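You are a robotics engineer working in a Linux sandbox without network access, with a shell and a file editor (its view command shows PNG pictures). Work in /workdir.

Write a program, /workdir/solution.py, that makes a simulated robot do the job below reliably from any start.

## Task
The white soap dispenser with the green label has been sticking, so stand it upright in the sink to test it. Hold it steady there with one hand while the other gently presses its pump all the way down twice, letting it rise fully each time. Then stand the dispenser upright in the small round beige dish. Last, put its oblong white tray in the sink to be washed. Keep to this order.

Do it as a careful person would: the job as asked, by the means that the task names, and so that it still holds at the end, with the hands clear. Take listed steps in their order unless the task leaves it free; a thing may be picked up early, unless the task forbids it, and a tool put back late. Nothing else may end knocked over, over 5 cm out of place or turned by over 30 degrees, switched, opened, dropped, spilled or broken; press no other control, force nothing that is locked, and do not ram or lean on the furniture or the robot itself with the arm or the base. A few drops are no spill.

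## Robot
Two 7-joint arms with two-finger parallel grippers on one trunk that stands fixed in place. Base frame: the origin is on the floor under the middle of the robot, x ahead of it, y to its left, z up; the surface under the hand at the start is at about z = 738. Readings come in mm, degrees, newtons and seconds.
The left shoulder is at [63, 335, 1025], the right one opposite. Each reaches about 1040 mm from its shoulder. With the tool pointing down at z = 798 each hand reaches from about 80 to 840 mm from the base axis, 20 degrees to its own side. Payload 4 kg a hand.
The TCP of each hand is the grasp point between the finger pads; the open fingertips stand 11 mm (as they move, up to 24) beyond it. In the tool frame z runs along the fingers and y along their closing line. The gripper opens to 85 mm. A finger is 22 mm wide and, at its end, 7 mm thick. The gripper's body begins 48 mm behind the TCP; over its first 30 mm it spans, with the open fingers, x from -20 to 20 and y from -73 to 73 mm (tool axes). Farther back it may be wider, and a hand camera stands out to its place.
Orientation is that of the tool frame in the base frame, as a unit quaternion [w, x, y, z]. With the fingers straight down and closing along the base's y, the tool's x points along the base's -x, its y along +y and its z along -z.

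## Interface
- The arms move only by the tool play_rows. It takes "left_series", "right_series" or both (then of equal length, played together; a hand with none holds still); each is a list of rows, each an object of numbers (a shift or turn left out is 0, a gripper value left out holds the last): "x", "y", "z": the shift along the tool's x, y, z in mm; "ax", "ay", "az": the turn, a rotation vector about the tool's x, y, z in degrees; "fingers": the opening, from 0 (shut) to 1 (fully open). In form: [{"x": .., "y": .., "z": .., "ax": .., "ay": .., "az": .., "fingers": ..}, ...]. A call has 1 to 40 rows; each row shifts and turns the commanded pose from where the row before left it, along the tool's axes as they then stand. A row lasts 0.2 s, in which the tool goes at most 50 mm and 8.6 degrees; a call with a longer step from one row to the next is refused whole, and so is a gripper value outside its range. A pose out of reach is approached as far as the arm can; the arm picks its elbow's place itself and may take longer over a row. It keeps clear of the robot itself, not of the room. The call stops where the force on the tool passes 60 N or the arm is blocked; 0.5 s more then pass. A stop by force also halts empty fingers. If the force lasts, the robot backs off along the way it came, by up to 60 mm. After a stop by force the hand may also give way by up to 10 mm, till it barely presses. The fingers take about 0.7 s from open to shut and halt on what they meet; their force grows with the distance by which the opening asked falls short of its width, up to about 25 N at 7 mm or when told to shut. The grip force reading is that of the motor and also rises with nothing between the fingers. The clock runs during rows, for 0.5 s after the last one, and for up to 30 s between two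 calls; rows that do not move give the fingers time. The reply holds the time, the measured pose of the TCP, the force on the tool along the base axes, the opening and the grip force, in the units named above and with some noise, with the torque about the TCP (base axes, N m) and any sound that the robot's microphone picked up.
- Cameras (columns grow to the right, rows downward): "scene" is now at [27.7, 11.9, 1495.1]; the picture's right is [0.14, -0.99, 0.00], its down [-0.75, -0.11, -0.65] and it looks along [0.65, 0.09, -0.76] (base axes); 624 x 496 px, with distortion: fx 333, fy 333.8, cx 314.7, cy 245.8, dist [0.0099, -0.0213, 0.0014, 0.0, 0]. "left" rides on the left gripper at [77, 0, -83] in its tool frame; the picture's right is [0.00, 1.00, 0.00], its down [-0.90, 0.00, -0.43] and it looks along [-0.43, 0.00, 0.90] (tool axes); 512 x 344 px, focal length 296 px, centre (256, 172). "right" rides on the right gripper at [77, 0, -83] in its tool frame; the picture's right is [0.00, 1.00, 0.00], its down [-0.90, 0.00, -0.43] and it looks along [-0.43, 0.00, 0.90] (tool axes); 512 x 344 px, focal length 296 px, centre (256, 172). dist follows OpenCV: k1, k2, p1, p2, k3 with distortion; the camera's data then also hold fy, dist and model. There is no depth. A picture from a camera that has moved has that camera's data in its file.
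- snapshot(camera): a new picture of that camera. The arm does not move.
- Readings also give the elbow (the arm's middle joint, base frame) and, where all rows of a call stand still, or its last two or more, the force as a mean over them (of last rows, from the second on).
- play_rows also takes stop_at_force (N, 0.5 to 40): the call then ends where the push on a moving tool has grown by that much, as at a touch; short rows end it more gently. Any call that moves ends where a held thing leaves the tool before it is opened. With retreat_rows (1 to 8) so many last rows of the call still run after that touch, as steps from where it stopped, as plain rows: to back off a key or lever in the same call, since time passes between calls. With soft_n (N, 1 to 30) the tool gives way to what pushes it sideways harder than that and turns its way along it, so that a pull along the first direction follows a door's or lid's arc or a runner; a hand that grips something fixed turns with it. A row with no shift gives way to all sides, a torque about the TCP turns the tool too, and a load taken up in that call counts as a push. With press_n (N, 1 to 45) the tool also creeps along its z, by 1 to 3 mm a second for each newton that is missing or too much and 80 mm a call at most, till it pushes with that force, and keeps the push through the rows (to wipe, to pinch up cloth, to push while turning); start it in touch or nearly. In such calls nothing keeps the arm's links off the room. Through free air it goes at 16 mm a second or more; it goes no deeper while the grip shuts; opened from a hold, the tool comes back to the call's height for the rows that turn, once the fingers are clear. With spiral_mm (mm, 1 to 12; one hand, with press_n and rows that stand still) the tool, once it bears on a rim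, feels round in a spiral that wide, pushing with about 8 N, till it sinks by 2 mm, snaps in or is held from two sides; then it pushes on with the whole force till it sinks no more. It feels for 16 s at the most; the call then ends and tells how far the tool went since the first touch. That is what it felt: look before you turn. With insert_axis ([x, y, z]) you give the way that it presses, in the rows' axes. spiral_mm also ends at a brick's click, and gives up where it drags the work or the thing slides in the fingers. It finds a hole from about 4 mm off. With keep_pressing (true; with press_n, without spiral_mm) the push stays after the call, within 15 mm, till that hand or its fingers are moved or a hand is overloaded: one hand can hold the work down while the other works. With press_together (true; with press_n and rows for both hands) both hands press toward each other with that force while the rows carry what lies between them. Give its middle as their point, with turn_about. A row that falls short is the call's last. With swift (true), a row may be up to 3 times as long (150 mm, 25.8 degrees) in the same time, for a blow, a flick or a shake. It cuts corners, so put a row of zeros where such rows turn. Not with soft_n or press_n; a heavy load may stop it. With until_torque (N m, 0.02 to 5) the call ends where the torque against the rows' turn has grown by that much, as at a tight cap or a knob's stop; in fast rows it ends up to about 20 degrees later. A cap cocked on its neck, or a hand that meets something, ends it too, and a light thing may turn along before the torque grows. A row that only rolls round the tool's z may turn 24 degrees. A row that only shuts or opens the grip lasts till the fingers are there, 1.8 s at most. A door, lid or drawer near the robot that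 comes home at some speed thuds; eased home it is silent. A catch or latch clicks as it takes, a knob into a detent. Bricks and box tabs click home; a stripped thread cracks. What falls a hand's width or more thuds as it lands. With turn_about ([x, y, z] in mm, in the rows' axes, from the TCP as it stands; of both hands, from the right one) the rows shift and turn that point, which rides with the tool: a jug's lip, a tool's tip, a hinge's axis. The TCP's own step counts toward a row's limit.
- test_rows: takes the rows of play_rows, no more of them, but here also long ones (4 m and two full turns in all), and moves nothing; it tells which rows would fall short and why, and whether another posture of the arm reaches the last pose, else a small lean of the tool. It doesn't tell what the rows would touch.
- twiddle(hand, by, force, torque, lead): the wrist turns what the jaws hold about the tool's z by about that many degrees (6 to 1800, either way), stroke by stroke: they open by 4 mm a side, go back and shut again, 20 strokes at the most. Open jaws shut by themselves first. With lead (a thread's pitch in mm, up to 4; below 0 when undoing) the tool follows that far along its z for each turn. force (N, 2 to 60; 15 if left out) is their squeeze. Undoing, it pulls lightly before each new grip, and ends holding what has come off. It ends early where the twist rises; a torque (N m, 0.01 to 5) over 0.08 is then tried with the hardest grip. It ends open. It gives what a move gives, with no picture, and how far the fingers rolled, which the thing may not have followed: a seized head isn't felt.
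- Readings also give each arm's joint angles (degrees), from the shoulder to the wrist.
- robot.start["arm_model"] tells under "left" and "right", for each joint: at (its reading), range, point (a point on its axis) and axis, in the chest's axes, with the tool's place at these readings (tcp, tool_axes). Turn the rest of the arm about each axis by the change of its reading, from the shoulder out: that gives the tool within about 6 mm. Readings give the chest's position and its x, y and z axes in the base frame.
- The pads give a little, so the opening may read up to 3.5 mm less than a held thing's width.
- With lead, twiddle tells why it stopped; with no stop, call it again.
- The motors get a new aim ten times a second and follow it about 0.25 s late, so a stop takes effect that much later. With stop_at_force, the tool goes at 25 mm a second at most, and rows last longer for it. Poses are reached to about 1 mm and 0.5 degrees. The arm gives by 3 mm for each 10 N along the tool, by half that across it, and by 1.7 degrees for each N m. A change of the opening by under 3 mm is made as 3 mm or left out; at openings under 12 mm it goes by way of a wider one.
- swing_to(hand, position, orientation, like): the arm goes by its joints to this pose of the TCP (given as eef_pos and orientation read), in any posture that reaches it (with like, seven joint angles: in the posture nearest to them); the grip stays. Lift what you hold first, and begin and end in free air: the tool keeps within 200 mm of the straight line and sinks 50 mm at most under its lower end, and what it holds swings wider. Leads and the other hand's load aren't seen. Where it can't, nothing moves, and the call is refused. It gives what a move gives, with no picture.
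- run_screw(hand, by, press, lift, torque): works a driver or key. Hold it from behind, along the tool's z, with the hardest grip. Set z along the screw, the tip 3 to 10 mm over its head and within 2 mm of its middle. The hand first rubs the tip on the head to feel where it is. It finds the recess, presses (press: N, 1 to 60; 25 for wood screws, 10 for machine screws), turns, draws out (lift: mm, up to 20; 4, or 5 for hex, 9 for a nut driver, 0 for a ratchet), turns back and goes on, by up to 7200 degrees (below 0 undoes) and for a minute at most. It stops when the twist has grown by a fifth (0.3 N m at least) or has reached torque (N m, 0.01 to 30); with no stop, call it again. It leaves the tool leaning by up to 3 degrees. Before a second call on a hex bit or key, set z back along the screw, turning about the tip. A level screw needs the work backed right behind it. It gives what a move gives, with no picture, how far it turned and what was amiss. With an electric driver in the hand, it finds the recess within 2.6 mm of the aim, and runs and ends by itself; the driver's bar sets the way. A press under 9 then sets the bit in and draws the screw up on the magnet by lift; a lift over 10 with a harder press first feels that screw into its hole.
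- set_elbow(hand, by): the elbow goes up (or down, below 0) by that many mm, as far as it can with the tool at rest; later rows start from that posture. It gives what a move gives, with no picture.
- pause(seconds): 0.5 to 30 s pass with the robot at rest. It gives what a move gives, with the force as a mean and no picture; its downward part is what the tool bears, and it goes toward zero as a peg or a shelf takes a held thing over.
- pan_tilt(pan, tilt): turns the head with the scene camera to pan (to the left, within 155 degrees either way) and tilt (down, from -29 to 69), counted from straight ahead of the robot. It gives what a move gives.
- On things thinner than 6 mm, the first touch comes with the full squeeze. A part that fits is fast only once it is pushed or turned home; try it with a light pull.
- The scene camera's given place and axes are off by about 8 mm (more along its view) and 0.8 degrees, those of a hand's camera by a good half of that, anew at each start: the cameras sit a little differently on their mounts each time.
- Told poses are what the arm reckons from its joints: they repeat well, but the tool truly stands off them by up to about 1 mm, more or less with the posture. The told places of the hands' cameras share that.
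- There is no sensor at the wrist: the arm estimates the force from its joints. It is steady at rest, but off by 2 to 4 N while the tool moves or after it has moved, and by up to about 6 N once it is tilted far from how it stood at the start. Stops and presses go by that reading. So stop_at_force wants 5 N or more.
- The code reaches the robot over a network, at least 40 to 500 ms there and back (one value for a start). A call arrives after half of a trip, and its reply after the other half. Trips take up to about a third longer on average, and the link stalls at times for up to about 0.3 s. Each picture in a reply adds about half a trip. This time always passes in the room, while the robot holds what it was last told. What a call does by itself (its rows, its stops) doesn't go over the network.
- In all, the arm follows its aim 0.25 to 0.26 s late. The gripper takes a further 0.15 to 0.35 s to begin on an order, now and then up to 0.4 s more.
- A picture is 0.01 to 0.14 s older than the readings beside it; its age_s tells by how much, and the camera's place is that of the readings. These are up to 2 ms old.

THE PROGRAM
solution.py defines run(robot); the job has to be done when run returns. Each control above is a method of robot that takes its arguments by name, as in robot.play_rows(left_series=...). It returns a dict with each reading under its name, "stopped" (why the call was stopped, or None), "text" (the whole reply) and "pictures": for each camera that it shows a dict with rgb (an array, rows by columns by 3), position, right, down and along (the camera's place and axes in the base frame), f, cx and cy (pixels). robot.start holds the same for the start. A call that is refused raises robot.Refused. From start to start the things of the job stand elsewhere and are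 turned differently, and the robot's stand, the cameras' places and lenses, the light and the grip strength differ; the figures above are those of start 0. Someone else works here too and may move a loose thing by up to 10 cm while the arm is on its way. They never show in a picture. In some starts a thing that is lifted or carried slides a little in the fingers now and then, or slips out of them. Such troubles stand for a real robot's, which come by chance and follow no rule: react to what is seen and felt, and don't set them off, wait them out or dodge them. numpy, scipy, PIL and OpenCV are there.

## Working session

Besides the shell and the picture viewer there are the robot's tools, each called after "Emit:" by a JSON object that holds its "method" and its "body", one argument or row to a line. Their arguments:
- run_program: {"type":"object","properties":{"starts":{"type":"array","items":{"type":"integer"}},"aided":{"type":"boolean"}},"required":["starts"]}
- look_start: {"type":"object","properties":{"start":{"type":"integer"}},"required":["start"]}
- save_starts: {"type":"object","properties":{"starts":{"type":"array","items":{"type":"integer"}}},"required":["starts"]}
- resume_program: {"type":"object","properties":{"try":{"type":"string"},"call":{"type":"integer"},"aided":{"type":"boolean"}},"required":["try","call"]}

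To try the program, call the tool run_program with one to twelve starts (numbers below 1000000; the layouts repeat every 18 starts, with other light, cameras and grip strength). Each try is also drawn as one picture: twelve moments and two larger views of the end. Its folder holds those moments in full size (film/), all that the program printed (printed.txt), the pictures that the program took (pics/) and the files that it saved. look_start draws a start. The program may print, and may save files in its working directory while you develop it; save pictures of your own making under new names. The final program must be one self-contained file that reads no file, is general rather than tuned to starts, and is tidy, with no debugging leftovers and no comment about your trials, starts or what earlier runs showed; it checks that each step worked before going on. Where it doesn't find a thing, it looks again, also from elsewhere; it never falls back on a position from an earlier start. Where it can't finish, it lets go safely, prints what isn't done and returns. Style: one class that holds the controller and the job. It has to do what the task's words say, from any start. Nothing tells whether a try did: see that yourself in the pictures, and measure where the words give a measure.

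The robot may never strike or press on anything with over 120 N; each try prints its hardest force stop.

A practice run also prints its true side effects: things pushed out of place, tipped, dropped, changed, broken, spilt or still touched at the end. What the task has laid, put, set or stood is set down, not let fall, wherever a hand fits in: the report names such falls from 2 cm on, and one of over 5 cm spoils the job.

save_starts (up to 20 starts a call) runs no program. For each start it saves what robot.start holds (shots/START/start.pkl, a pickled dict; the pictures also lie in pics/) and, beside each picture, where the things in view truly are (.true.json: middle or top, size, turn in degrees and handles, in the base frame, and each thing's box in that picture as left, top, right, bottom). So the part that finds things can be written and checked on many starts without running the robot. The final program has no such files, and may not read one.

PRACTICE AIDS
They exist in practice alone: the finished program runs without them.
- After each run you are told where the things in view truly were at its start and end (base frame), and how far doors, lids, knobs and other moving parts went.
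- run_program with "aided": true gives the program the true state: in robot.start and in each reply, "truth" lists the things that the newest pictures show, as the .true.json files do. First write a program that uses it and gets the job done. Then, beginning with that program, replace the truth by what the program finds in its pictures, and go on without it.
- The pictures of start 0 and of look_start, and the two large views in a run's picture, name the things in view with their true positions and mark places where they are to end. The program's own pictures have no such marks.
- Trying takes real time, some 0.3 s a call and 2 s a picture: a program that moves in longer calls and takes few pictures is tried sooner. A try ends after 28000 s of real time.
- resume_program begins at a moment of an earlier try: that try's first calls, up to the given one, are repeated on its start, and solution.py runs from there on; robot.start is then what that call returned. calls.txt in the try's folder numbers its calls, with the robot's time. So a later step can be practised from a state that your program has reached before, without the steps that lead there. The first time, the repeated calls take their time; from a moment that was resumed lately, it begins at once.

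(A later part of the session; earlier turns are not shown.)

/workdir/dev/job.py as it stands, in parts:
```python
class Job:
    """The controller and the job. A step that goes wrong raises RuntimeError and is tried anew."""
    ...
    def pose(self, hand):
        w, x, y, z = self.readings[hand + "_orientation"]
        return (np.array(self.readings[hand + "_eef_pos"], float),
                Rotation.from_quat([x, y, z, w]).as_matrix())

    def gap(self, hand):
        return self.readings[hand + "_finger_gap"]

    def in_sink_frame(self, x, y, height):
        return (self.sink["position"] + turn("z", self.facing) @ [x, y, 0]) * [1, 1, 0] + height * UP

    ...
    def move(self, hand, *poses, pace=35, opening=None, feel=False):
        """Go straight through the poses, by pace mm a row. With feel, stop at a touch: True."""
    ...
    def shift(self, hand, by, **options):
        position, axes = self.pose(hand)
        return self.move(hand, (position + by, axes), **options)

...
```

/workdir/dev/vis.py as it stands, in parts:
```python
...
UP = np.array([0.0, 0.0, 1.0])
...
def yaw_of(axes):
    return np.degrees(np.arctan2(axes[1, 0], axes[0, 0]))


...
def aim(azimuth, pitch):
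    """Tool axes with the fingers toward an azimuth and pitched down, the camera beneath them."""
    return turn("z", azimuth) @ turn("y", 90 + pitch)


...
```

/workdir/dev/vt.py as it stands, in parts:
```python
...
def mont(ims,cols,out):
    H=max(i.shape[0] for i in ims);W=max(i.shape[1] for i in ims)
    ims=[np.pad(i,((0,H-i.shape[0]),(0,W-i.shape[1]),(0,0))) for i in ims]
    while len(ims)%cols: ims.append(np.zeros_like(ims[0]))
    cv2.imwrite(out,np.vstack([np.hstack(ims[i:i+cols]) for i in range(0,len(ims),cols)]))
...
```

```bash
cd /workdir; cat dev/job.py
```

```text
class Job:
    """The controller and the job. A step that goes wrong raises RuntimeError and is tried anew."""

    def __init__(self, robot):
        self.robot = robot
        self.readings = dict(robot.start)
        self.mounts = {}
        self.sink = self.dish = self.dispenser = self.tray_spot = None
        self.held = None
        self.strokes = 0

    def run(self):
        steps = [("find the sink and the dish", self.survey),
                 ("stand the dispenser in the sink", self.stand_in_sink),
                 ("press the pump twice", self.test_pump),
                 ("stand the dispenser in the dish", self.stand_in_dish),
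                 ("put the tray in the sink", self.put_tray_in_sink)]
        for index, (name, step) in enumerate(steps):
            if not self.attempt(name, step):
                self.let_go_safely()
                print("Not done: " + "; ".join(name for name, _ in steps[index:]) + ".")
                return
        print("The job is done.")

    def attempt(self, name, step, tries=5):
        for _ in range(tries):
            try:
                step()
                return True
            except (RuntimeError, self.robot.Refused) as trouble:
                print(f"Trouble with the step '{name}': {trouble}")
        return False

    # Moving

    def pose(self, hand):
        w, x, y, z = self.readings[hand + "_orientation"]
        return (np.array(self.readings[hand + "_eef_pos"], float),
                Rotation.from_quat([x, y, z, w]).as_matrix())

    def gap(self, hand):
        return self.readings[hand + "_finger_gap"]

    def in_sink_frame(self, x, y, height):
        return (self.sink["position"] + turn("z", self.facing) @ [x, y, 0]) * [1, 1, 0] + height * UP

    @property
    def facing(self):
        return yaw_of(self.sink["axes"])

    def play(self, hand, rows, **options):
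        """Play the rows. True if they ended at a touch that was asked for."""
        for first in range(0, len(rows), 40):
            reply = self.robot.play_rows(**{hand + "_series": rows[first:first + 40]}, **options)
            self.readings.update(reply)
            if self.held and self.gap("left") < 2:
                lost, self.held = self.held, None
                raise RuntimeError(f"the {lost} slipped out of the fingers")
            if reply["stopped"]:
                if "stop_at_force" in options:
                    return True
                raise RuntimeError(reply["stopped"])
        return False

    def move(self, hand, *poses, pace=35, opening=None, feel=False):
        """Go straight through the poses, by pace mm a row. With feel, stop at a touch: True."""
        position, axes = self.pose(hand)
        rows = []
        for goal, goal_axes in poses:
            twist = Rotation.from_matrix(axes.T @ goal_axes).as_rotvec(degrees=True)
            count = int(1 + max(np.linalg.norm(goal - position) / pace, np.linalg.norm(twist) / 7.5))
            for _ in range(count):
                values = [*axes.T @ (goal - position) / count, *twist / count]
                rows.append(dict(zip(("x", "y", "z", "ax", "ay", "az"), map(float, values))))
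                axes = axes @ Rotation.from_rotvec(twist / count, degrees=True).as_matrix()
            position = goal
        if opening is not None:
            rows[0]["fingers"] = opening / FULL_OPENING
        if self.play(hand, rows, **({"stop_at_force": 6} if feel else {})):
            return True
        if np.linalg.norm(self.pose(hand)[0] - position) > 10:
            raise RuntimeError(f"the {hand} hand fell short of its goal")
        return False

    def shift(self, hand, by, **options):
        position, axes = self.pose(hand)
        return self.move(hand, (position + by, axes), **options)

    def travel(self, goal, axes, **options):
        """Take the left hand up over the things, across and down to a pose."""
        position, now = self.pose("left")
        over = [max(CARRY_HEIGHT - end[2], 0) * UP + end for end in (position, goal)]
        self.move("left", (over[0], now), (over[1], axes), (goal, axes), **options)

    def set_fingers(self, hand, opening):
        self.play(hand, [{"fingers": opening / FULL_OPENING}])

    def lower_to(self, height):
        """Lower the left hand till its load bears on something. True if that is at this height."""
        for _ in range(3):
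            before = self.pose("left")[0][2]
            self.shift("left", (height - 10 - before) * UP, pace=3, feel=True)
            reached = self.pose("left")[0][2]
            if reached < height + 3 or before - reached < 2:
                break
        return abs(reached - height) < 5

    def park_right(self):
        position, axes = self.pose("right")
        self.move("right", (position + max(1050 - position[2], 0) * UP, axes),
                  (np.array([380.0, -280.0, 1220.0]), aim(-10, 90)))

    def let_go_safely(self):
        """Set down in the sink whatever is still held, and take the hands clear."""
        for action in (self.park_right, self.unload, self.withdraw):
            try:
                action()
            except (RuntimeError, self.robot.Refused) as trouble:
                print(f"Trouble while letting go: {trouble}")

    def unload(self):
        if self.held == "dispenser":
            self.stand_in_sink()
        elif self.held == "tray":
            self.put_tray_in_sink()

    # Seeing

    def view(self, camera, picture=None):
        """A view from a camera; a hand's is set right by its mount and has its fingers hidden."""
        picture = picture or self.robot.snapshot(camera=camera)["pictures"][camera]
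        origin = np.array(picture["position"], float)
        axes = np.column_stack([picture[name] for name in ("right", "down", "along")])
        if camera == "scene":
            return make_view(picture, origin, axes)
        tool_axes = axes @ CAMERA_AXES.T
        tool = origin - tool_axes @ CAMERA_PLACE
        place, mount = self.mounts[camera]
        view = make_view(picture, tool + tool_axes @ place, tool_axes @ mount)
        hide(view, fingers(self.gap(camera)), tool, tool_axes)
        return view

    def see(self, view, shape, near, span, seen=0.45, **options):
        """The shape's pose in the view, or None where too little of its outline is there."""
        fit = search(view, shape, near, span, **options)
        return fit if fit["score"] > 0.62 and fit["seen"] > seen else None

    def measure_mount(self, hand):
        """Find how a hand's camera truly sits from where it sees the open finger pads."""
        picture = self.robot.snapshot(camera=hand)["pictures"][hand]
        pads = self.see(make_view(picture, CAMERA_PLACE, CAMERA_AXES), PADS, np.zeros(3),
                        (12, 12, 12), spread=(4, 4, 4, 0.5, 0.5, 0.5))
        back = pads["axes"].T if pads else np.eye(3)
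        self.mounts[hand] = (back @ (CAMERA_PLACE - (pads["position"] if pads else 0)),
                             back @ CAMERA_AXES)

    def survey(self):
        for hand in ("left", "right"):
            self.measure_mount(hand)
        for gaze in (None, (10, 50), (35, 50), (-10, 50)):
            if gaze:
                self.readings.update(self.robot.pan_tilt(pan=gaze[0], tilt=gaze[1]))
            view = self.view("scene")
            self.sink = self.sink or self.see(view, SINK, np.array([550, -100, SINK_FLOOR]),
                                              (160, 260, 0), spread=(20, 20, 5, 0.7, 0.7, 3))
            if self.sink:
                self.dish = self.see(view, DISH, self.in_sink_frame(-60, 680, COUNTER),
                                     (280, 280, 0), seen=0.7, spread=(20, 20, 2, 0, 0, 0))
            if self.dish:
                self.park_right()
                return
        raise RuntimeError("the dish was not seen" if self.sink else "the sink was not seen")

    # The dispenser

    def find_dispenser(self):
        """Look over the deck, the sink and the counter for the standing dispenser."""
        deck = (self.in_sink_frame(235, 190, DECK + 3), (60, 260, 0))
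        basin = (self.in_sink_frame(0, 120, SINK_FLOOR), (140, 220, 0))
        counter = (self.dish["position"] + 3 * UP, (170, 170, 0))
        azimuth = self.azimuth_to_dish()
        by_dish = self.dish["position"] - 150 * heading(azimuth) + 230 * UP
        looks = [(deck, self.in_sink_frame(30, 180, 1130), aim(self.facing, 45)),
                 (basin, self.in_sink_frame(0, 200, 1060), aim(self.facing, 80)),
                 (counter, by_dish, aim(azimuth, 55)),
                 (deck, self.in_sink_frame(30, 270, 1150), aim(self.facing - 10, 45)),
                 (basin, self.in_sink_frame(0, 110, 1060), aim(self.facing, 75))]
        if self.dispenser:
            looks.sort(key=lambda look: np.linalg.norm(look[0][0] - self.dispenser["position"]))
        for place, position, axes in looks:
            self.travel(position, axes)
            fit = self.see(self.view("left"), DISPENSER, *place, seen=0.6)
            if fit:
                self.dispenser = fit
                return
        raise RuntimeError("the dispenser was not seen standing anywhere")

    def see_dispenser(self, span):
        view = self.view("left")
        fit = self.see(view, DISPENSER, self.dispenser["position"], (span, span, 3))
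        if fit:
            self.dispenser = fit
        return fit and view

    def collar_pose(self):
        """The grip on the collar: from a side that suits the arm, with the nozzle not in the way."""
        foot = self.dispenser["position"]
        if foot[2] < COUNTER - 50:
            azimuth = self.facing - 15
        elif apart(foot, self.dish["position"]) < 170:
            azimuth = self.azimuth_to_dish()
        else:
            azimuth = self.facing
        off_nozzle = wrap(azimuth - yaw_of(self.dispenser["axes"]))
        azimuth += np.clip(off_nozzle, -125, 125) - off_nozzle
        return foot + COLLAR_HEIGHT * UP, aim(azimuth, COLLAR_PITCH)

    def station(self, index, collar, axes):
        back, up = COLLAR_STATIONS[index]
        return collar - back * np.cross(axes[:, 1], UP) + up * UP, axes

    def take_dispenser(self, first=0):
        """Close in on the collar, looking again at each station from the first on, and grip it."""
        if self.held:
            return
        if first == 0:
            self.withdraw()
            self.find_dispenser()
        index = first
        for _ in range(10):
            collar, axes = self.collar_pose()
            self.move("left", self.station(index, collar, axes), pace=20, opening=58)
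            if not self.see_dispenser(25) and not self.see_dispenser(110):
                raise RuntimeError("the dispenser is no longer where it was seen")
            if apart(self.dispenser["position"], collar) > 10:
                self.move("left", *(self.station(k, collar, axes) for k in range(index, -1, -1)))
                index = 0
            elif index < len(COLLAR_STATIONS) - 1:
                index += 1
            else:
                break
        else:
            raise RuntimeError("the dispenser does not stay in one place")
        self.move("left", (self.collar_pose()[0], axes), pace=10)
        self.set_fingers("left", 0)
        if not 27 < self.gap("left") < 34:
            raise RuntimeError("the fingers did not close on the dispenser's collar")
        self.held = "dispenser"

    def withdraw(self):
        """Open the empty left hand and back it out along its fingers."""
        position, axes = self.pose("left")
        if self.held or position[2] > 1120:
            return
        on_collar = axes[2, 2] > -0.7
        self.set_fingers("left", 58 if on_collar else 22)
        if on_collar:
            self.move("left", *(self.station(k, position, axes) for k in (2, 1, 0)), pace=15)
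        else:
            self.shift("left", -80 * axes[:, 2], pace=15)

    def hanging_foot(self, view):
        """Where the held dispenser's foot is, from the TCP; it may have slid in the fingers."""
        position, axes = self.pose("left")
        yaw = yaw_of(axes[:, 1:]) + self.twist
        fit = self.see(view, DISPENSER, position - (COLLAR_HEIGHT + 9) * UP, (3, 3, 15), seen=0.2,
                       yaws=[yaw], spread=(3, 3, 6, 1.5, 1.5, 6))
        if fit:
            hide(view, DISPENSER["solids"], fit["position"], fit["axes"])
            return fit["position"] - position
        hide(view, DISPENSER["solids"], position - COLLAR_HEIGHT * UP, turn("z", yaw))
        return -(COLLAR_HEIGHT + 2) * UP

    def lift_dispenser(self):
        position, axes = self.pose("left")
        self.twist = yaw_of(self.dispenser["axes"]) - yaw_of(axes[:, 1:])
        self.shift("left", 50 * UP, pace=10)

    def release_dispenser(self, level):
        """Let the dispenser stand, and bring the open fingers back to the collar's height."""
        self.held = None
        self.set_fingers("left", 58)
        position, axes = self.pose("left")
        foot = position * [1, 1, 0] + level * UP
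        self.dispenser = {"position": foot, "axes": turn("z", yaw_of(axes[:, 1:]) + self.twist)}
        return foot + COLLAR_HEIGHT * UP, axes

    def stand_in_sink(self):
        if not self.held:
            self.take_dispenser()
            if self.tray_spot is None:
                self.tray_spot = self.dispenser["position"]
            self.lift_dispenser()
        spot = self.in_sink_frame(85, 100, SINK_FLOOR + COLLAR_HEIGHT)
        self.travel(spot + 45 * UP, aim(self.facing - 15, COLLAR_PITCH), pace=22)
        if not self.lower_to(SINK_FLOOR - self.hanging_foot(self.view("left"))[2]):
            raise RuntimeError("the dispenser did not come down on the sink's floor")
        collar, axes = self.release_dispenser(SINK_FLOOR)
        self.move("left", (collar, axes), self.station(2, collar, axes), pace=10)
        if not self.see_dispenser(25):
            raise RuntimeError("the dispenser is not standing where it was set down")

    def test_pump(self):
        if not self.held:
            beside = np.linalg.norm(self.pose("left")[0] - self.collar_pose()[0]) < 55
            self.take_dispenser(first=2 if beside else 0)
        collar = self.pose("left")[0]
        over = (collar + (PUMP_TOP - COLLAR_HEIGHT + SHUT_TIP + 35) * UP, aim(-60, 90))
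        try:
            self.move("right", (self.in_sink_frame(10, 20, 1100), over[1]),
                      (over[0] + 40 * UP, over[1]), opening=0)
            self.move("right", over, pace=15)
            head = self.see(self.view("right"), PUMP, collar - COLLAR_HEIGHT * UP, (9, 9, 0),
                            yaws=yaw_of(self.dispenser["axes"]) + np.arange(-12, 13, 6),
                            spread=(5, 5, 0.3, 0, 0, 8))
            if not head:
                raise RuntimeError("the pump's head was not seen")
            while self.strokes < 2:
                self.press_pump(head["position"][2] + PUMP_TOP + SHUT_TIP)
                self.move("right", over, pace=8)
                self.await_rise(head)
                self.strokes += 1
        finally:
            self.park_right()

    def press_pump(self, top):
        """Push the pump down in small steps, from the TCP height top, till it sinks no more."""
        self.shift("right", (top + 3 - self.pose("right")[0][2]) * UP, pace=8)
        heights = [self.pose("right")[0][2]]
        free = self.readings["right_contact_force"][2]
        while len(heights) < 45 and self.readings["right_contact_force"][2] - free < 52:
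            deep = top - heights[-1] > PUMP_STROKE - 3.5
            if deep and heights[-3] - heights[-1] < 0.55:
                return
            self.play("right", [{"z": 2.0}] * (1 if top - heights[-1] > PUMP_STROKE - 6 else 2))
            heights.append(self.pose("right")[0][2])
            if top - heights[-1] > PUMP_STROKE + 6:
                break
        raise RuntimeError("the pump did not come to its lower stop")

    def await_rise(self, head):
        for _ in range(10):
            self.readings.update(self.robot.pause(seconds=1))
            now = self.see(self.view("right"), PUMP, head["position"] - 6 * UP, (0, 0, 9),
                           yaws=[yaw_of(head["axes"])], spread=(0.2, 0.2, 8, 0, 0, 3))
            if now and now["position"][2] > head["position"][2] - 1.5:
                return
        raise RuntimeError("the pump was not seen to rise fully")

    # The dish

    def azimuth_to_dish(self):
        """Toward the dish from where the left wrist has room before the chest."""
        x, y = self.dish["position"][:2] - [330, 100]
        return np.degrees(np.arctan2(y, x))

    def see_dish(self, span, seen):
        """Look for the dish past the held dispenser. Gives its foot from the TCP, or None."""
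        view = self.view("left")
        foot = self.hanging_foot(view)
        near = self.dish["position"] * [1, 1, 0] + COUNTER * UP
        fit = self.see(view, DISH, near, (span, span, 0), seen, spread=(10, 10, 1, 0, 0, 0))
        if fit:
            self.dish = fit
            return foot
        return None

    def sight_dish(self):
        """Turn the held dispenser aside so that the camera sees the dish, from further off too."""
        for distance, aside, rise in ((250, -30, 0), (340, -30, 30), (340, 30, 30), (250, 30, 0)):
            azimuth = self.azimuth_to_dish()
            camera = self.dish["position"] - distance * heading(azimuth)
            position = (camera + 110 * heading(azimuth + aside)) * [1, 1, 0]
            self.travel(position + (CARRY_HEIGHT + rise) * UP, aim(azimuth + aside, COLLAR_PITCH),
                        pace=22)
            foot = self.see_dish(130, seen=0.4)
            if foot is not None:
                return foot
        raise RuntimeError("the dish was not seen")

    def stand_in_dish(self):
        self.take_dispenser()
        if self.pose("left")[0][2] < self.dispenser["position"][2] + COLLAR_HEIGHT + 10:
            self.lift_dispenser()
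        foot = self.sight_dish()
        azimuth = self.azimuth_to_dish()
        axes = aim(azimuth, COLLAR_PITCH)
        sighted = self.dish["position"]
        hover = (COUNTER + 28 + 14 - foot[2]) * UP
        beside = sighted * [1, 1, 0] + turn("z", azimuth) @ [-50, -55, 0]
        self.move("left", (beside + hover, axes), pace=15)
        foot = self.see_dish(9, seen=0.15)
        if foot is None or apart(self.dish["position"], sighted) > 9:
            raise RuntimeError("the dish has moved")
        middle = (self.dish["position"] - foot) * [1, 1, 0]
        self.move("left", (middle + hover, axes), pace=12)
        landed = self.lower_to(DISH_FLOOR - foot[2])
        if not landed or self.see_dish(3, seen=0.05) is None:
            raise RuntimeError("the dish is not under the dispenser")
        collar, axes = self.release_dispenser(DISH_FLOOR)
        self.move("left", (collar, axes), *(self.station(k, collar, axes) for k in (2, 1)), pace=10)
        self.move("left", (self.station(0, collar, axes)[0], aim(azimuth, 50)), pace=15)
        view = self.see_dispenser(25)
        if not view:
            raise RuntimeError("the dispenser is not standing where it was set down")
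        hide(view, DISPENSER["solids"], self.dispenser["position"], self.dispenser["axes"])
        dish = self.see(view, DISH, self.dish["position"], (15, 15, 0), spread=(10, 10, 1, 0, 0, 0))
        if not dish or apart(dish["position"], self.dispenser["position"]) > 15:
            raise RuntimeError("the dispenser is not in the middle of the dish")

    # The tray

    def find_tray(self):
        """Look over the deck, from where the dispenser stood, for the tray."""
        position, axes = self.pose("left")
        if axes[1, 0] < 0.3:
            over_sink = self.in_sink_frame(-40, 260, 1080)
            self.move("left", *((over_sink, aim(self.facing + a, 85)) for a in (80, 170, 260)))
        for along, lean in ((0, -15), (0, 10), (70, -25)):
            position = self.tray_spot + turn("z", self.facing) @ [-145, along, 0]
            self.move("left", (position * [1, 1, 0] + 1080 * UP, pinch(self.facing, 30, lean)),
                      opening=22)
            tray = self.see(self.view("left"), TRAY, self.tray_spot * [1, 1, 0] + DECK * UP,
                            (70, 220, 0), yaws=self.facing + np.arange(60, 121, 3))
            if tray:
                return tray
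        raise RuntimeError("the tray was not seen")

    def wall_pose(self, tray):
        """The pinch on the middle of the tray's front wall, as upright as the arm can reach it."""
        azimuth = self.facing + wrap(yaw_of(tray["axes"]) - 90 - self.facing, 180)
        tip = (tray["position"] - TRAY_WALL * heading(azimuth)) * [1, 1, 0]
        tip += (DECK + TRAY_FLOOR + 2) * UP
        for tilt in range(12, 33, 2):
            axes = pinch(azimuth, tilt, 5)
            wrist = tip - (SHUT_TIP + WRIST) * axes[:, 2] + 40 * UP
            if np.linalg.norm(wrist - LEFT_SHOULDER) < WRIST_REACH:
                break
        return tip - SHUT_TIP * axes[:, 2], axes

    def take_tray(self):
        tray = self.find_tray()
        for _ in range(4):
            for distance in (90, 30):
                position, axes = self.wall_pose(tray)
                self.move("left", (position - distance * axes[:, 2], axes), pace=20, opening=18)
                was, view = tray, self.view("left")
                yaws = yaw_of(tray["axes"]) + np.arange(-6, 7, 3)
                tray = self.see(view, TRAY, was["position"], (12, 12, 0), yaws=yaws)
                if not tray:
                    raise RuntimeError("the tray is no longer where it was seen")
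                if apart(tray["position"], was["position"]) > 6:
                    break
            else:
                break
        position, axes = self.wall_pose(tray)
        self.move("left", (position, axes), pace=3, feel=True)
        if self.pose("left")[0][2] > position[2] + 5:
            raise RuntimeError("the fingers met something above the tray's wall")
        self.set_fingers("left", 0)
        if not 2 < self.gap("left") < 8:
            raise RuntimeError("the fingers did not close on the tray's wall")
        self.held = "tray"
        self.shift("left", 40 * UP, pace=10)

    def put_tray_in_sink(self):
        if not self.held:
            self.withdraw()
            self.take_tray()
        spot = self.in_sink_frame(-30, 170, SINK_FLOOR + TRAY_FLOOR + 2 + SHUT_TIP)
        axes = pinch(self.facing, 0, 5)
        over = spot * [1, 1, 0] + max(self.pose("left")[0][2], DECK + 65) * UP
        self.move("left", (over, axes), (spot + 35 * UP, axes), pace=20)
        if not self.lower_to(spot[2] + 3) and self.pose("left")[0][2] > spot[2] + 16:
            raise RuntimeError("the tray did not come down on the sink's floor")
        self.held = None
        self.set_fingers("left", 25)
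        self.move("left", (spot + 30 * UP, axes), pace=10)
        self.move("left", (spot + 280 * UP, pinch(self.facing, 5, -15)))
        lying = spot * [1, 1, 0] + TRAY_WALL * heading(self.facing) + SINK_FLOOR * UP
        if not self.see(self.view("left"), TRAY, lying, (40, 40, 0)):
            raise RuntimeError("the tray was not seen in the sink")


def run(robot):
    Job(robot).run()
```

```bash
cd /workdir; cat dev/dbg.py; cat dev/vt.py; ls runs/009_start0; head -c 9000 runs/009_start0/log.txt
```

```text
import pickle as _pk
_NAMES = {id(DISPENSER): 'disp', id(TRAY): 'tray', id(DISH): 'dish', id(SINK): 'sink', id(PADS): 'pads', id(PUMP): 'pump'}
_TRUE = {'disp': 'soap dispenser', 'tray': 'soap tray', 'dish': 'spoon dish', 'pump': 'soap dispenser'}
class Spy:
    def __init__(s, r): s.r = r; s.Refused = r.Refused; s.start = r.start; s.n = 0; s.f = open('log.txt', 'w'); s.T = {}; s.last = dict(r.start); s.pics = []
    def log(s, *a): s.f.write(' '.join(map(str, a)) + '\n'); s.f.flush()
    def __getattr__(s, name):
        def call(**k):
            rep = getattr(s.r, name)(**k); s.n += 1; s.last.update(rep)
            for t in rep.get('truth', []): s.T[t['name']] = t
            if name == 'snapshot':
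                c = k['camera']; p = dict(rep['pictures'][c]); p['rgb'] = cv2.imencode('.png', p['rgb'])[1]
                _pk.dump(dict(pic=p, cam=c, truth=dict(s.T), read={a: b for a, b in s.last.items() if a.startswith(('left_', 'right_'))}), open('s%03d.pkl' % s.n, 'wb')); s.shot = s.n
                s.log(s.n, 'snap', c)
            else:
                h = 'right' if 'right_series' in k else 'left'
                s.log(s.n, name[:4], h[0], len(k.get(h + '_series', [])), rep['time_s'], rep[h + '_eef_pos'], 'F', rep[h + '_contact_force'], 'gap', rep[h + '_finger_gap'], 'q', np.round(rep[h + '_joint angles']).astype(int).tolist(), (rep['stopped'] or '')[14:70], 'HEARD ' + rep['text'].split('heard')[1][:30] if 'heard' in rep['text'] else '')
            return rep
        return call
_search = search
def search(view, shape, near, span, **k):
    f = _search(view, shape, near, span, **k); n = _NAMES.get(id(shape), '?'); t = _spy.T.get(_TRUE.get(n)); e = ''
    if t: e = 'ERR %s yaw %.0f tilt %s' % ((f['position'] - [*t['centre'][:2], t['foot_top_z'][0]]).round(1).tolist(), wrap(yaw_of(f['axes']) - t['yaw'] - (90 if n == 'tray' else 180), 180 if n == 'tray' else 360), t.get('tilt'))
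    _spy.log('   SEE', n, _spy.shot, f['position'].round(1).tolist(), 'yaw %.0f score %.2f seen %.2f' % (yaw_of(f['axes']), f['score'], f['seen']), e)
    _spy.pics.append((_spy.shot, n, f, view['origin'], view['axes'], np.packbits(view['hidden'])))
    return f
def run(robot):
    global _spy
    _spy = Spy(robot)
    import builtins
    def say(*a): _spy.log('#####', *a); builtins.print(_spy.n, *a)
    globals()['print'] = say
    try: Job(_spy).run()
    finally: _pk.dump(_spy.pics, open('fits.pkl', 'wb'))
import sys,pickle,time,json,glob; sys.path.insert(0,'dev')
from vis import *
np.set_printoptions(precision=1,suppress=True,linewidth=200)
CAM=np.array([77,0,-83.]); 
def cam_of(p): return np.array(p['position'],float), np.column_stack([p['right'],p['down'],p['along']])
_a=np.radians(25.5); CAX=np.array([[0,1,0],[-np.cos(_a),0,-np.sin(_a)],[-np.sin(_a),0,np.cos(_a)]]).T
def tool_of(p):
    o,A=cam_of(p); R=A@CAX.T; return o-R@CAM,R
def draw(v,items=(),sc=2,txt=''):
    im=v['rgb'][:,:,::-1].copy(); im[v['hidden']>0]=im[v['hidden']>0]//2+np.array([90,0,0],np.uint8)
    im=cv2.resize(im,None,fx=sc,fy=sc,interpolation=cv2.INTER_CUBIC)
    for shape,f in items:
        P,N=outline(v,shape,f['position'],f['axes'],260); seen,off,st=edge_offsets(v,P,N,2)
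        for q,s,o in zip((project(v,P)+.5)*sc-.5,st,off):
            cv2.circle(im,tuple(np.round(q*8).astype(int).clip(-9999,99999).tolist()),8,(0,255,0) if s>.4 and abs(o)<1.3 else (0,0,255),-1,shift=3)
    if v['axes'][2,1]>0: im=np.ascontiguousarray(im[::-1,::-1])
    cv2.putText(im,txt,(5,18),0,.55,(0,255,255),1)
    return im
def mont(ims,cols,out):
    H=max(i.shape[0] for i in ims);W=max(i.shape[1] for i in ims)
    ims=[np.pad(i,((0,H-i.shape[0]),(0,W-i.shape[1]),(0,0))) for i in ims]
    while len(ims)%cols: ims.append(np.zeros_like(ims[0]))
    cv2.imwrite(out,np.vstack([np.hstack(ims[i:i+cols]) for i in range(0,len(ims),cols)]))
def truth0(s):
    T={}
    for c in ['scene','left','right']:
        for t in json.load(open(f'shots/{s}/pics/000_{c}.true.json'))['things']: T[t['name']]=t
    return T
def calib(p):
    f=search(make_view(p,CAM,CAX),PADS,np.zeros(3),(12,12,12),spread=(4,4,4,.5,.5,.5))
    return f['axes'].T@(CAM-f['position']), f['axes'].T@CAX, f
def hand_view(p,cal,gap):
    P,R=tool_of(p); v=make_view(p,P+R@cal[0],R@cal[1]); hide(v,fingers(gap),P,R); return v,P,R
def thing(r,n): 
    return ([t for t in r['truth'] if t['name']==n] or [None])[0]
calls.txt
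film
film.png
fits.pkl
log.txt
pics
printed.txt
s001.pkl
s002.pkl
s003.pkl
s006.pkl
s008.pkl
s010.pkl
s012.pkl
s017.pkl
s021.pkl
s025.pkl
s029.pkl
s033.pkl
s038.pkl
solution.py
1 snap left
   SEE pads 1 [-0.9, 0.4, 3.9] yaw -1 score 0.92 seen 0.98 
2 snap right
   SEE pads 2 [6.6, -0.3, -2.3] yaw -0 score 0.92 seen 0.97 
3 snap scene
   SEE sink 3 [513.1, -148.0, 736.3] yaw 0 score 0.73 seen 0.93 
   SEE dish 3 [415.7, 508.3, 915.6] yaw 0 score 0.95 seen 1.00 ERR [-5.3, 11.3, 0.6] yaw -35 tilt 0
4 play r 7 4.3 [379.5, -280.3, 1219.9] F [-0.5, 2.1, 1.3] gap 85.1 q [14, 3, 6, 72, 0, 106, 162]  
5 play l 11 7.1 [541.8, 31.5, 1130.0] F [-0.1, 1.1, 1.2] gap 85.1 q [47, 13, -2, 92, 45, 51, 109]  
6 snap left
   SEE disp 6 [754.1, 75.8, 923.5] yaw 93 score 0.88 seen 1.00 ERR [4.1, 0.8, 0.5] yaw 3 tilt 0
7 play l 6 10.2 [644.9, 75.9, 1140.8] F [0.4, 1.2, 0.3] gap 58.3 q [46, 17, 9, 98, 69, 33, 91]  
8 snap left
   SEE disp 8 [751.2, 75.0, 924.1] yaw 90 score 0.87 seen 0.67 ERR [1.2, 0.0, 1.1] yaw -0 tilt 0
9 play l 4 12.2 [691.1, 74.4, 1098.0] F [-1.0, 0.8, 1.2] gap 58.3 q [43, 24, 12, 96, 75, 26, 84]  
10 snap left
   SEE disp 10 [750.0, 74.9, 924.8] yaw 93 score 0.92 seen 0.68 ERR [0.0, -0.1, 1.8] yaw 3 tilt 0
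11 play l 2 14.7 [710.2, 74.6, 1065.7] F [0.6, 1.0, 1.6] gap 58.3 q [44, 28, 15, 96, 82, 22, 75]  
12 snap left
   SEE disp 12 [749.9, 75.1, 924.8] yaw 89 score 0.90 seen 0.74 ERR [-0.1, 0.1, 1.8] yaw -1 tilt 0
13 play l 5 16.9 [750.5, 75.7, 1041.8] F [0.2, 1.2, 1.5] gap 58.3 q [41, 34, 16, 91, 85, 19, 72]  
14 play l 1 18.8 [749.9, 75.6, 1042.1] F [0.5, 0.7, 2.3] gap 30.4 q [41, 34, 16, 91, 85, 19, 72]  
15 play l 6 21.4 [750.5, 75.5, 1091.1] F [1.0, 0.1, -1.0] gap 29.9 q [37, 30, 9, 87, 72, 24, 90]  
16 play l 19 25.9 [598.5, -48.0, 900.4] F [0.7, 0.5, -1.7] gap 28.4 q [49, 42, 1, 112, 132, 39, 22]  
17 snap left
   SEE disp 17 [599.2, -50.7, 759.2] yaw 73 score 0.37 seen 0.44 ERR [15.2, -11.7, 8.2] yaw 7 tilt 19
18 play l 18 28.7 [599.0, -48.9, 884.3] F [1.1, 1.2, -1.8] gap 28.4 q [48, 44, 0, 112, 133, 41, 20]  9 (left hand): the force on the tool changed by as much 
19 play l 13 30.0 [598.7, -48.6, 884.3] F [1.0, 1.1, -1.7] gap 27.9 q [48, 44, 0, 112, 134, 42, 19]  3 (left hand): the force on the tool changed by as much 
##### Trouble with the step 'stand the dispenser in the sink': the dispenser did not come down on the sink's floor
20 play l 20 34.7 [597.4, -48.5, 900.4] F [1.6, 1.6, -1.5] gap 27.5 q [49, 42, 1, 112, 133, 40, 21]  
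21 snap left
   SEE disp 21 [600.9, -46.0, 759.2] yaw 72 score 0.36 seen 0.45 ERR [21.9, -5.0, 5.2] yaw 5 tilt 23
22 play l 18 37.5 [597.6, -48.7, 882.6] F [1.8, 0.9, -1.6] gap 27.5 q [48, 44, 0, 113, 134, 42, 19]  9 (left hand): the force on the tool changed by as much 
23 play l 12 38.8 [597.7, -49.1, 882.4] F [1.5, 0.6, -1.6] gap 27.3 q [48, 44, 0, 112, 134, 42, 19]  3 (left hand): the force on the tool changed by as much 
##### Trouble with the step 'stand the dispenser in the sink': the dispenser did not come down on the sink's floor
24 play l 20 43.5 [597.8, -47.0, 899.9] F [1.0, 1.3, -2.5] gap 27.3 q [49, 42, 2, 112, 133, 39, 21]  
25 snap left
   SEE disp 25 [595.9, -46.2, 758.5] yaw 74 score 0.39 seen 0.44 ERR [19.9, -6.2, 4.5] yaw 7 tilt 24
26 play l 18 46.4 [598.3, -46.9, 881.7] F [0.9, 0.8, -1.2] gap 27.3 q [48, 44, 1, 113, 135, 41, 18]  9 (left hand): the force on the tool changed by as much 
27 play l 12 47.6 [598.6, -46.9, 881.4] F [0.7, 0.9, -1.4] gap 27.3 q [48, 44, 1, 113, 135, 41, 18]  3 (left hand): the force on the tool changed by as much 
##### Trouble with the step 'stand the dispenser in the sink': the dispenser did not come down on the sink's floor
28 play l 20 53.0 [597.0, -47.5, 900.8] F [0.4, 0.9, -1.2] gap 27.3 q [50, 42, 3, 113, 133, 39, 20]  
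29 snap left
   SEE disp 29 [593.5, -44.6, 761.3] yaw 75 score 0.34 seen 0.38 ERR [18.5, -4.6, 6.3] yaw 8 tilt 25
30 play l 18 56.0 [597.8, -47.9, 880.9] F [1.7, 0.7, -1.8] gap 27.3 q [49, 44, 2, 113, 135, 42, 18]  10 (left hand): the force on the tool changed by as muc 
31 play l 11 57.3 [597.6, -48.1, 880.9] F [1.0, 0.3, -2.9] gap 27.3 q [49, 44, 2, 113, 135, 42, 18]  3 (left hand): the force on the tool changed by as much 
##### Trouble with the step 'stand the dispenser in the sink': the dispenser did not come down on the sink's floor
32 play l 20 61.9 [597.7, -46.3, 900.1] F [-0.3, -0.3, -0.9] gap 23.5 q [50, 42, 3, 113, 134, 39, 19]  
33 snap left
   SEE disp 33 [600.1, -46.4, 761.2] yaw 74 score 0.35 seen 0.42 ERR [27.1, -7.4, 5.2] yaw 2 tilt 28
34 play l 18 65.0 [598.1, -46.9, 879.5] F [0.0, 0.1, 1.6] gap 23.1 q [50, 44, 3, 113, 136, 41, 16]  11 (left hand): the force on the tool changed by as muc 
35 play l 11 66.2 [596.8, -46.4, 879.2] F [0.9, 1.1, 0.5] gap 23.1 q [50, 44, 3, 113, 136, 41, 16]  3 (left hand): the force on the tool changed by as much 
##### Trouble with the step 'stand the dispenser in the sink': the dispenser did not come down on the sink's floor
36 play r 2 67.2 [379.7, -279.9, 1219.8] F [-0.9, 0.6, 1.0] gap 85.1 q [14, 3, 6, 72, 0, 106, 162]  
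37 play l 20 71.8 [598.0, -47.2, 900.5] F [0.8, 1.0, -1.2] gap 21.6 q [51, 42, 5, 113, 134, 39, 18]  
38 snap left
   SEE disp 38 [599.6, -48.0, 758.8] yaw 75 score 0.34 seen 0.42 ERR [25.6, -8.0, 3.8] yaw -0 tilt 28
39 play l 18 74.8 [598.7, -47.1, 880.5] F [0.4, 0.9, 1.2] gap 21.6 q [51, 44, 5, 113, 136, 40, 15]  10 (left hand): the force on the tool changed by as muc 
40 play l 11 76.1 [597.7, -46.7, 880.4] F [0.9, 0.9, 0.0] gap 21.6 q [51, 44, 5, 113, 136, 40, 15]  3 (left hand): the force on the tool changed by as much 
##### Trouble while letting go: the dispenser did not come down on the sink's floor
##### Not done: stand the dispenser in the sink; press the pump twice; stand the dispenser in the dish; put the tray in the sink.
```

```bash
cd /workdir; cat > dev/v1.py <<'E'
from vt import *
def load(run,n):
    d=pickle.load(open(f'runs/{run}/s{n:03d}.pkl','rb')); p=d['pic']; p['rgb']=cv2.imdecode(p['rgb'],1); return d,p
if __name__=='__main__':
    ims=[]
    for run,n in (('009_start0',12),('009_start0',17),('009_start0',33),('009_start7',17)):
        try: d,p=load(run,n)
        except Exception as e: print(e); continue
        print(run,n,d['truth']['soap dispenser'], d['read']['left_eef_pos'], d['read']['left_finger_gap'])
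        ims.append(cv2.resize(p['rgb'][::-1,::-1,::-1],None,fx=1.6,fy=1.6,interpolation=cv2.INTER_CUBIC))
    mont(ims,2,'view/a.png')
E
python3 dev/v1.py; ls runs/009_start7; grep -n -A3 "snap left" runs/009_start7/log.txt | head -60
```

```text
009_start0 12 {'name': 'soap dispenser', 'centre': [750.0, 75.0, 991.0], 'size': [78.0, 50.0, 137.0], 'yaw': -90.0, 'tilt': 0, 'foot_top_z': [923.0, 1060.0]} [710.2, 74.6, 1065.7] 58.3
009_start0 17 {'name': 'soap dispenser', 'centre': [584.0, -39.0, 825.0], 'size': [78.0, 50.0, 137.0], 'yaw': -114.0, 'tilt': 19, 'foot_top_z': [751.0, 899.0]} [598.5, -48.0, 900.4] 28.4
009_start0 33 {'name': 'soap dispenser', 'centre': [573.0, -39.0, 829.0], 'size': [78.0, 50.0, 137.0], 'yaw': -108.0, 'tilt': 28, 'foot_top_z': [756.0, 901.0]} [597.7, -46.3, 900.1] 23.5
009_start7 17 {'name': 'soap dispenser', 'centre': [609.0, -67.0, 850.0], 'size': [78.0, 50.0, 137.0], 'yaw': 75.0, 'tilt': 0, 'foot_top_z': [781.0, 918.0]} [608.1, -66.9, 899.1] 30.4
calls.txt
film
film.png
fits.pkl
log.txt
pics
printed.txt
s001.pkl
s002.pkl
s003.pkl
s006.pkl
s008.pkl
s010.pkl
s012.pkl
s017.pkl
s021.pkl
s023.pkl
s028.pkl
s050.pkl
s072.pkl
s094.pkl
s116.pkl
s138.pkl
s142.pkl
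solution.py
1:1 snap left
2-   SEE pads 1 [2.7, 1.9, -4.9] yaw 0 score 0.93 seen 0.91 
3-2 snap right
4-   SEE pads 2 [-3.5, -4.5, 1.6] yaw 0 score 0.95 seen 0.93 
--
10:6 snap left
11-   SEE disp 6 [736.3, -32.8, 923.5] yaw -93 score 0.86 seen 1.00 ERR [1.3, -0.8, 0.5] yaw -3 tilt 0
12-7 play l 5 12.0 [626.5, -32.5, 1142.6] F [-3.2, 1.9, -2.8] gap 58.4 q [54, 24, 5, 86, 65, 44, 91]  
13:8 snap left
14-   SEE disp 8 [735.5, -32.4, 923.8] yaw -89 score 0.92 seen 0.65 ERR [0.5, -0.4, 0.8] yaw 1 tilt 0
15-9 play l 4 14.9 [675.7, -31.8, 1096.8] F [-1.7, 2.3, -1.8] gap 58.4 q [51, 31, 8, 85, 69, 37, 86]  
16:10 snap left
17-   SEE disp 10 [734.1, -32.5, 924.3] yaw -86 score 0.90 seen 0.66 ERR [-0.9, -0.5, 1.3] yaw 4 tilt 0
18-11 play l 2 17.4 [695.0, -31.5, 1064.6] F [-1.4, 2.6, -2.3] gap 58.4 q [50, 35, 9, 84, 72, 34, 82]  
19:12 snap left
20-   SEE disp 12 [734.7, -32.4, 923.9] yaw -88 score 0.88 seen 0.73 ERR [-0.3, -0.4, 0.9] yaw 2 tilt 0
21-13 play l 5 20.4 [734.4, -33.1, 1041.1] F [-2.9, 1.4, -1.5] gap 58.4 q [47, 40, 9, 79, 72, 32, 83]  
22-14 play l 1 22.1 [734.7, -32.8, 1041.7] F [-2.1, 2.3, -2.1] gap 30.4 q [47, 40, 9, 79, 72, 32, 83]  
--
25:17 snap left
26-   SEE disp 17 [607.4, -66.8, 782.2] yaw -102 score 0.92 seen 0.32 ERR [-1.6, 0.2, 1.2] yaw 3 tilt 0
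27-18 play l 19 33.6 [608.2, -67.1, 856.6] F [-1.0, 2.9, -2.3] gap 30.4 q [48, 49, 0, 109, 135, 42, 18]  18 (left hand): the force on the tool changed by as muc 
28-19 play l 1 35.3 [607.3, -67.0, 856.7] F [-0.3, 1.8, -2.5] gap 58.8 q [48, 49, 0, 109, 135, 43, 18]  
--
30:21 snap left
31-   SEE disp 21 [608.0, -67.1, 739.3] yaw -106 score 0.81 seen 0.74 ERR [-0.0, -0.1, 1.3] yaw -1 tilt 0
32-22 play l 1 39.5 [570.5, -56.7, 879.7] F [-0.8, 2.0, -2.9] gap 58.8 q [51, 44, -1, 115, 132, 45, 18]  
33:23 snap left
34-   SEE disp 23 [607.4, -67.2, 739.1] yaw -104 score 0.81 seen 0.72 ERR [-0.6, -0.2, 1.1] yaw 1 tilt 0
35-24 play l 5 42.3 [607.3, -67.4, 856.3] F [-2.4, 2.3, -2.1] gap 58.8 q [48, 49, -1, 109, 135, 43, 19]  
36-25 play l 1 44.5 [607.7, -67.4, 856.6] F [-2.3, 2.7, -1.8] gap 30.4 q [48, 49, -1, 109, 135, 43, 18]  
--
159:138 snap left
160-   SEE disp 138 [607.5, -66.0, 783.6] yaw -103 score 0.93 seen 0.32 ERR [-1.5, -0.0, 1.6] yaw 2 tilt 0
161-139 play l 19 220.1 [609.8, -66.1, 856.6] F [-1.8, 2.7, -2.7] gap 30.4 q [49, 49, 1, 108, 135, 42, 18]  18 (left hand): the force on the tool changed by as muc 
162-140 play l 1 221.8 [608.8, -66.4, 856.5] F [-1.8, 2.3, -2.7] gap 58.4 q [49, 49, 1, 109, 135, 42, 18]  
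--
164:142 snap left
165-   SEE disp 142 [610.2, -66.9, 739.4] yaw -106 score 0.81 seen 0.73 ERR [0.2, -0.9, 1.4] yaw -1 tilt 0
166-143 play l 1 225.9 [571.0, -55.6, 878.2] F [-1.3, 2.4, -3.8] gap 58.4 q [51, 44, 0, 115, 133, 44, 18]  
167-144 play l 12 229.2 [464.3, -27.1, 979.0] F [0.0, 2.0, -4.2] gap 58.4 q [62, 24, -2, 127, 112, 45, 32]  
```

View /workdir/view/a.png

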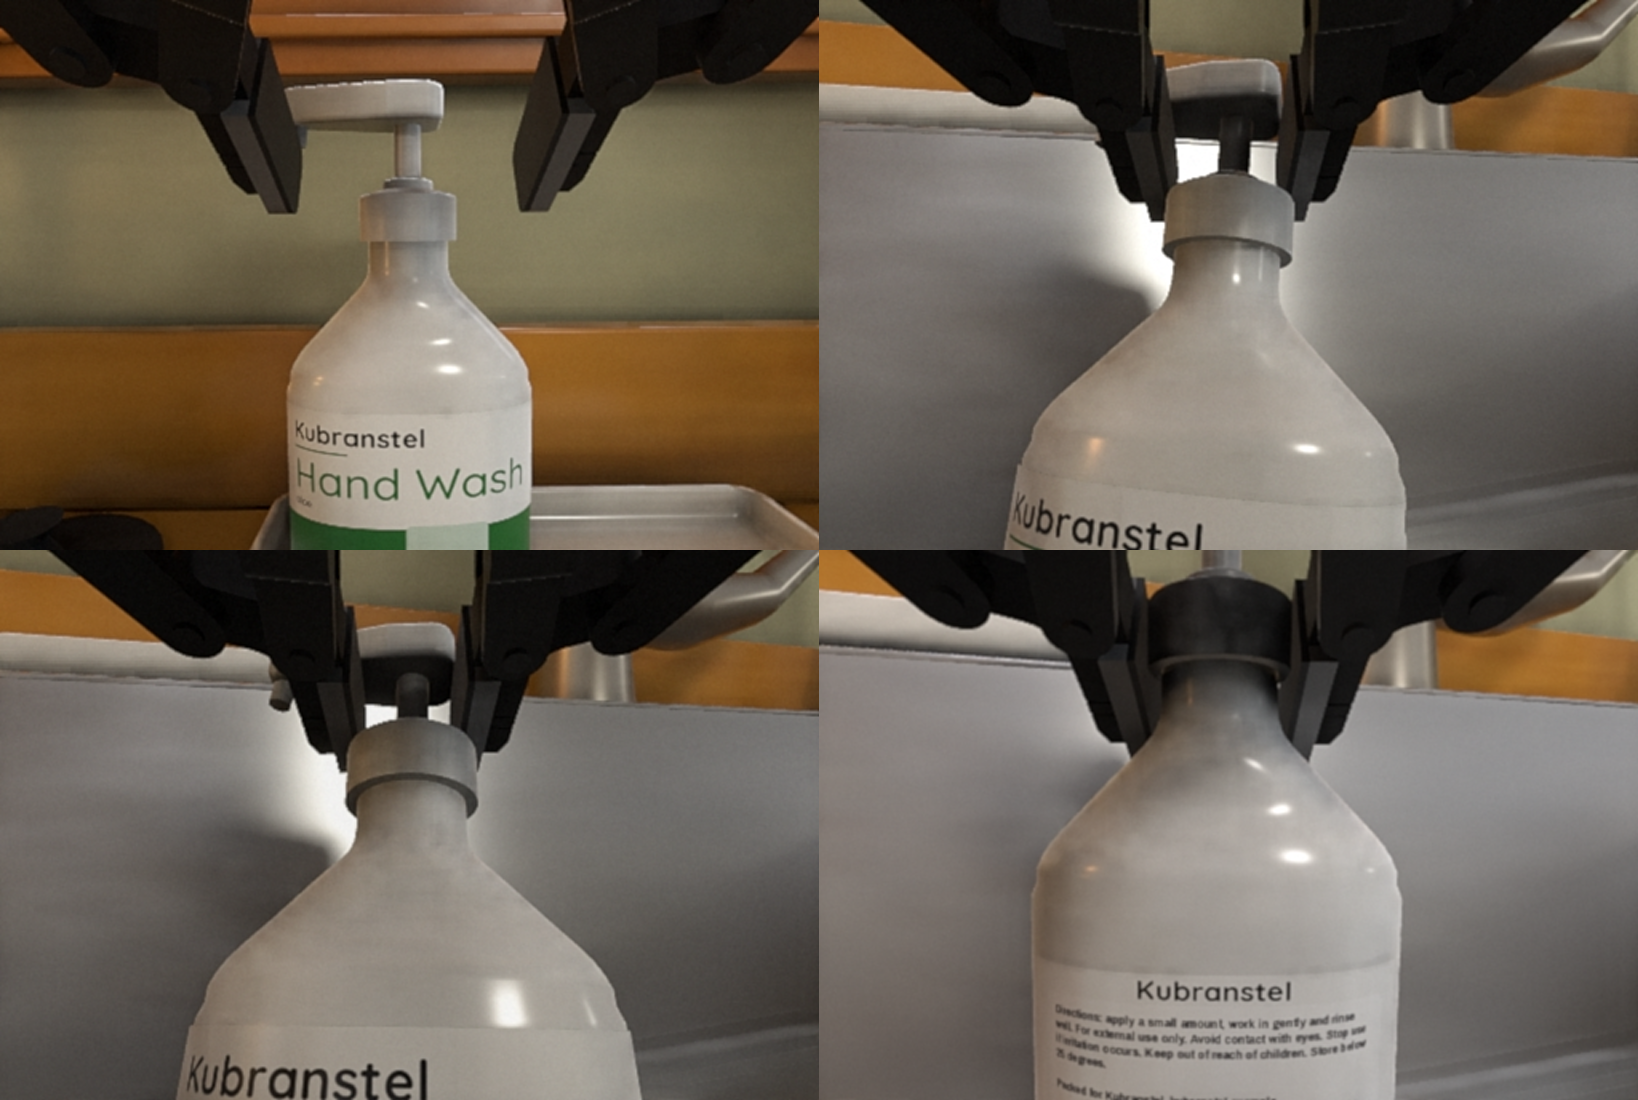

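```bash
cd /workdir; head -20 runs/009_start0/calls.txt | cut -c1-200; cat > dev/x1.py <<'E'

def run(robot):
    j=Job(robot); j.sink={'position':np.array([513.1,-148,738]),'axes':np.eye(3)}
    def rep(tag):
        r=robot.snapshot(camera='left'); t=[t for t in r['truth'] if t['name']=='soap dispenser']
        p,R=j.pose('left')
        if t:
            t=t[0]; print(tag,j.readings['time_s'],p.round(0),'rel',(np.array(t['centre'])-p).round(0),'yaw',round(t['yaw']-yaw_of(R[:,1:])),'tilt',t['tilt'],'gap',j.gap('left'),j.readings['left_gripper_force'])
        else: print(tag,'none')
    rep('grip')
    for k in range(5):
        j.shift('left',10*UP,pace=11); rep('lift')
    p,R=j.pose('left'); g=j.in_sink_frame(85,100,1095); R1=aim(-15,30)
    for k in range(1,6):
        j.move('left',(p+(g-p)*k/5,aim(-3*k,30)),pace=22); rep('over')
    for k in range(1,6):
        j.move('left',(g-39*k*UP,R1),pace=22); rep('down')
    for k in range(3):
        j.readings.update(robot.pause(seconds=3)); rep('wait')
E
cat dev/vis.py dev/job.py dev/x1.py > solution.py
```

```text
1 0.1 s snapshot
2 0.5 s snapshot
3 0.9 s snapshot
4 4.3 s play_rows
5 7.1 s play_rows
6 7.2 s snapshot
7 10.2 s play_rows
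8 10.3 s snapshot
9 12.2 s play_rows
10 12.3 s snapshot
11 14.7 s play_rows
12 14.8 s snapshot
13 16.9 s play_rows
14 18.8 s play_rows
15 21.4 s play_rows
16 25.9 s play_rows
17 25.9 s snapshot
18 28.7 s play_rows
19 30.0 s play_rows
20 34.7 s play_rows
```

Emit:
{"method": "resume_program", "body": {
  "try": "009_start0",
  "call": 14,
  "aided": true
}}

```text
start 0: the program ran to its end; ended at 49 s after 37 calls; force stops 0; side effects: sink soap is still touched; sink soap pump is still touched; picture: runs/010_start0/film.png
truly, at the start (base frame, mm): soap dispenser middle [750.0, 75.0, 991.0], turned -90.0 degrees; kitchen sink top [512.0, -160.0, 738.0], turned 0.0 degrees; soap dispenser pump middle [750.0, 85.0, 1081.0], slid to -0.0 (shut 0.0, open 13.0); spoon dish middle [421.0, 497.0, 929.0], turned -145.0 degrees; soap tray middle [750.0, 30.0, 928.0], turned 0.0 degrees; faucet spout middle [683.0, -289.0, 1228.0], turned to 60.0 degrees (shut 0.0, open 60.0)
truly, at the end (base frame, mm): soap dispenser middle [596.0, -45.0, 823.0], turned -115.0 degrees; kitchen sink top [512.0, -160.0, 738.0], turned 0.0 degrees; soap dispenser pump middle [616.0, -43.0, 911.0], slid to -0.0 (shut 0.0, open 13.0); spoon dish middle [421.0, 497.0, 929.0], turned -145.0 degrees; soap tray middle [750.0, 30.0, 928.0], turned 0.0 degrees; faucet lever middle [740.0, -283.0, 998.0], turned to 0.0 degrees (shut 0.0, open 45.0); sink stopper middle [750.0, 205.0, 933.0], turned 0.0 degrees; faucet spout middle [683.0, -289.0, 1228.0], turned to 60.0 degrees (shut 0.0, open 60.0); left tip-out tray middle [247.0, 88.0, 747.0], turned to -0.0 degrees (shut 0.0, open 40.0)
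truly, parts that move: soap dispenser pump slides from 0 (shut) to 13 (open) mm: -0 at the start, -0 to -0 on the way, -0 at the end; faucet spout turns from 0 (shut) to 60 (open) degrees: 60 at the start, 60 to 60 on the way, 60 at the end; faucet lever turns from 0 (shut) to 45 (open) degrees: 0 at the start, 0 to 0 on the way, 0 at the end; sink window left crank turns from 0 (shut) to 720 (open) degrees: 0 at the start, 0 to 0 on the way, 0 at the end; left tip-out tray turns from 0 (shut) to 40 (open) degrees: -0 at the start, -0 to -0 on the way, -0 at the end
grip 18.8 [ 750.   76. 1042.] rel [ -0.   0. -50.] yaw -180 tilt 0 gap 30.4 24.6
lift 19.7 [ 750.   77. 1052.] rel [ -0.  -1. -50.] yaw -180 tilt 0 gap 30.4 25.1
lift 21.4 [ 750.   76. 1063.] rel [ -1.   2. -71.] yaw -190 tilt 2 gap 29.9 24.2
lift 23.2 [ 751.   75. 1072.] rel [ -1.   3. -70.] yaw -190 tilt 2 gap 29.9 24.7
lift 24.4 [ 751.   76. 1082.] rel [ -4.   1. -72.] yaw -190 tilt 5 gap 29.7 24.8
lift 26.0 [ 751.   75. 1092.] rel [ -3.   1. -72.] yaw -190 tilt 5 gap 29.7 24.5
over 27.1 [ 720.   50. 1093.] rel [ -4.   2. -72.] yaw -190 tilt 5 gap 29.7 24.7
over 28.2 [ 690.   27. 1092.] rel [ -3.   1. -72.] yaw -190 tilt 5 gap 29.7 24.5
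over 29.4 [6.590e+02 1.000e+00 1.094e+03] rel [ -3.   2. -72.] yaw -190 tilt 5 gap 29.7 24.7
over 30.5 [ 628.  -24. 1094.] rel [ -2.   2. -74.] yaw -190 tilt 7 gap 29.7 25.0
over 31.7 [ 598.  -48. 1096.] rel [ -3.   2. -74.] yaw -190 tilt 7 gap 29.7 24.8
down 32.8 [ 598.  -48. 1055.] rel [ -2.   2. -75.] yaw -190 tilt 9 gap 29.9 24.7
down 34.0 [ 598.  -48. 1017.] rel [ -3.   2. -75.] yaw -190 tilt 9 gap 29.9 24.8
down 35.2 [598. -48. 977.] rel [ -2.   2. -77.] yaw -190 tilt 11 gap 29.9 25.2
down 36.4 [598. -48. 940.] rel [ -2.   2. -78.] yaw -190 tilt 11 gap 29.9 24.9
down 37.5 [598. -48. 900.] rel [ -2.   3. -77.] yaw -190 tilt 11 gap 29.9 24.7
wait 41.2 [598. -48. 900.] rel [ -2.   3. -77.] yaw -190 tilt 11 gap 29.9 24.8
wait 44.9 [598. -48. 900.] rel [ -2.   3. -77.] yaw -190 tilt 11 gap 29.9 24.9
wait 48.6 [598. -48. 900.] rel [ -2.   3. -77.] yaw -190 tilt 11 gap 29.9 24.6
```

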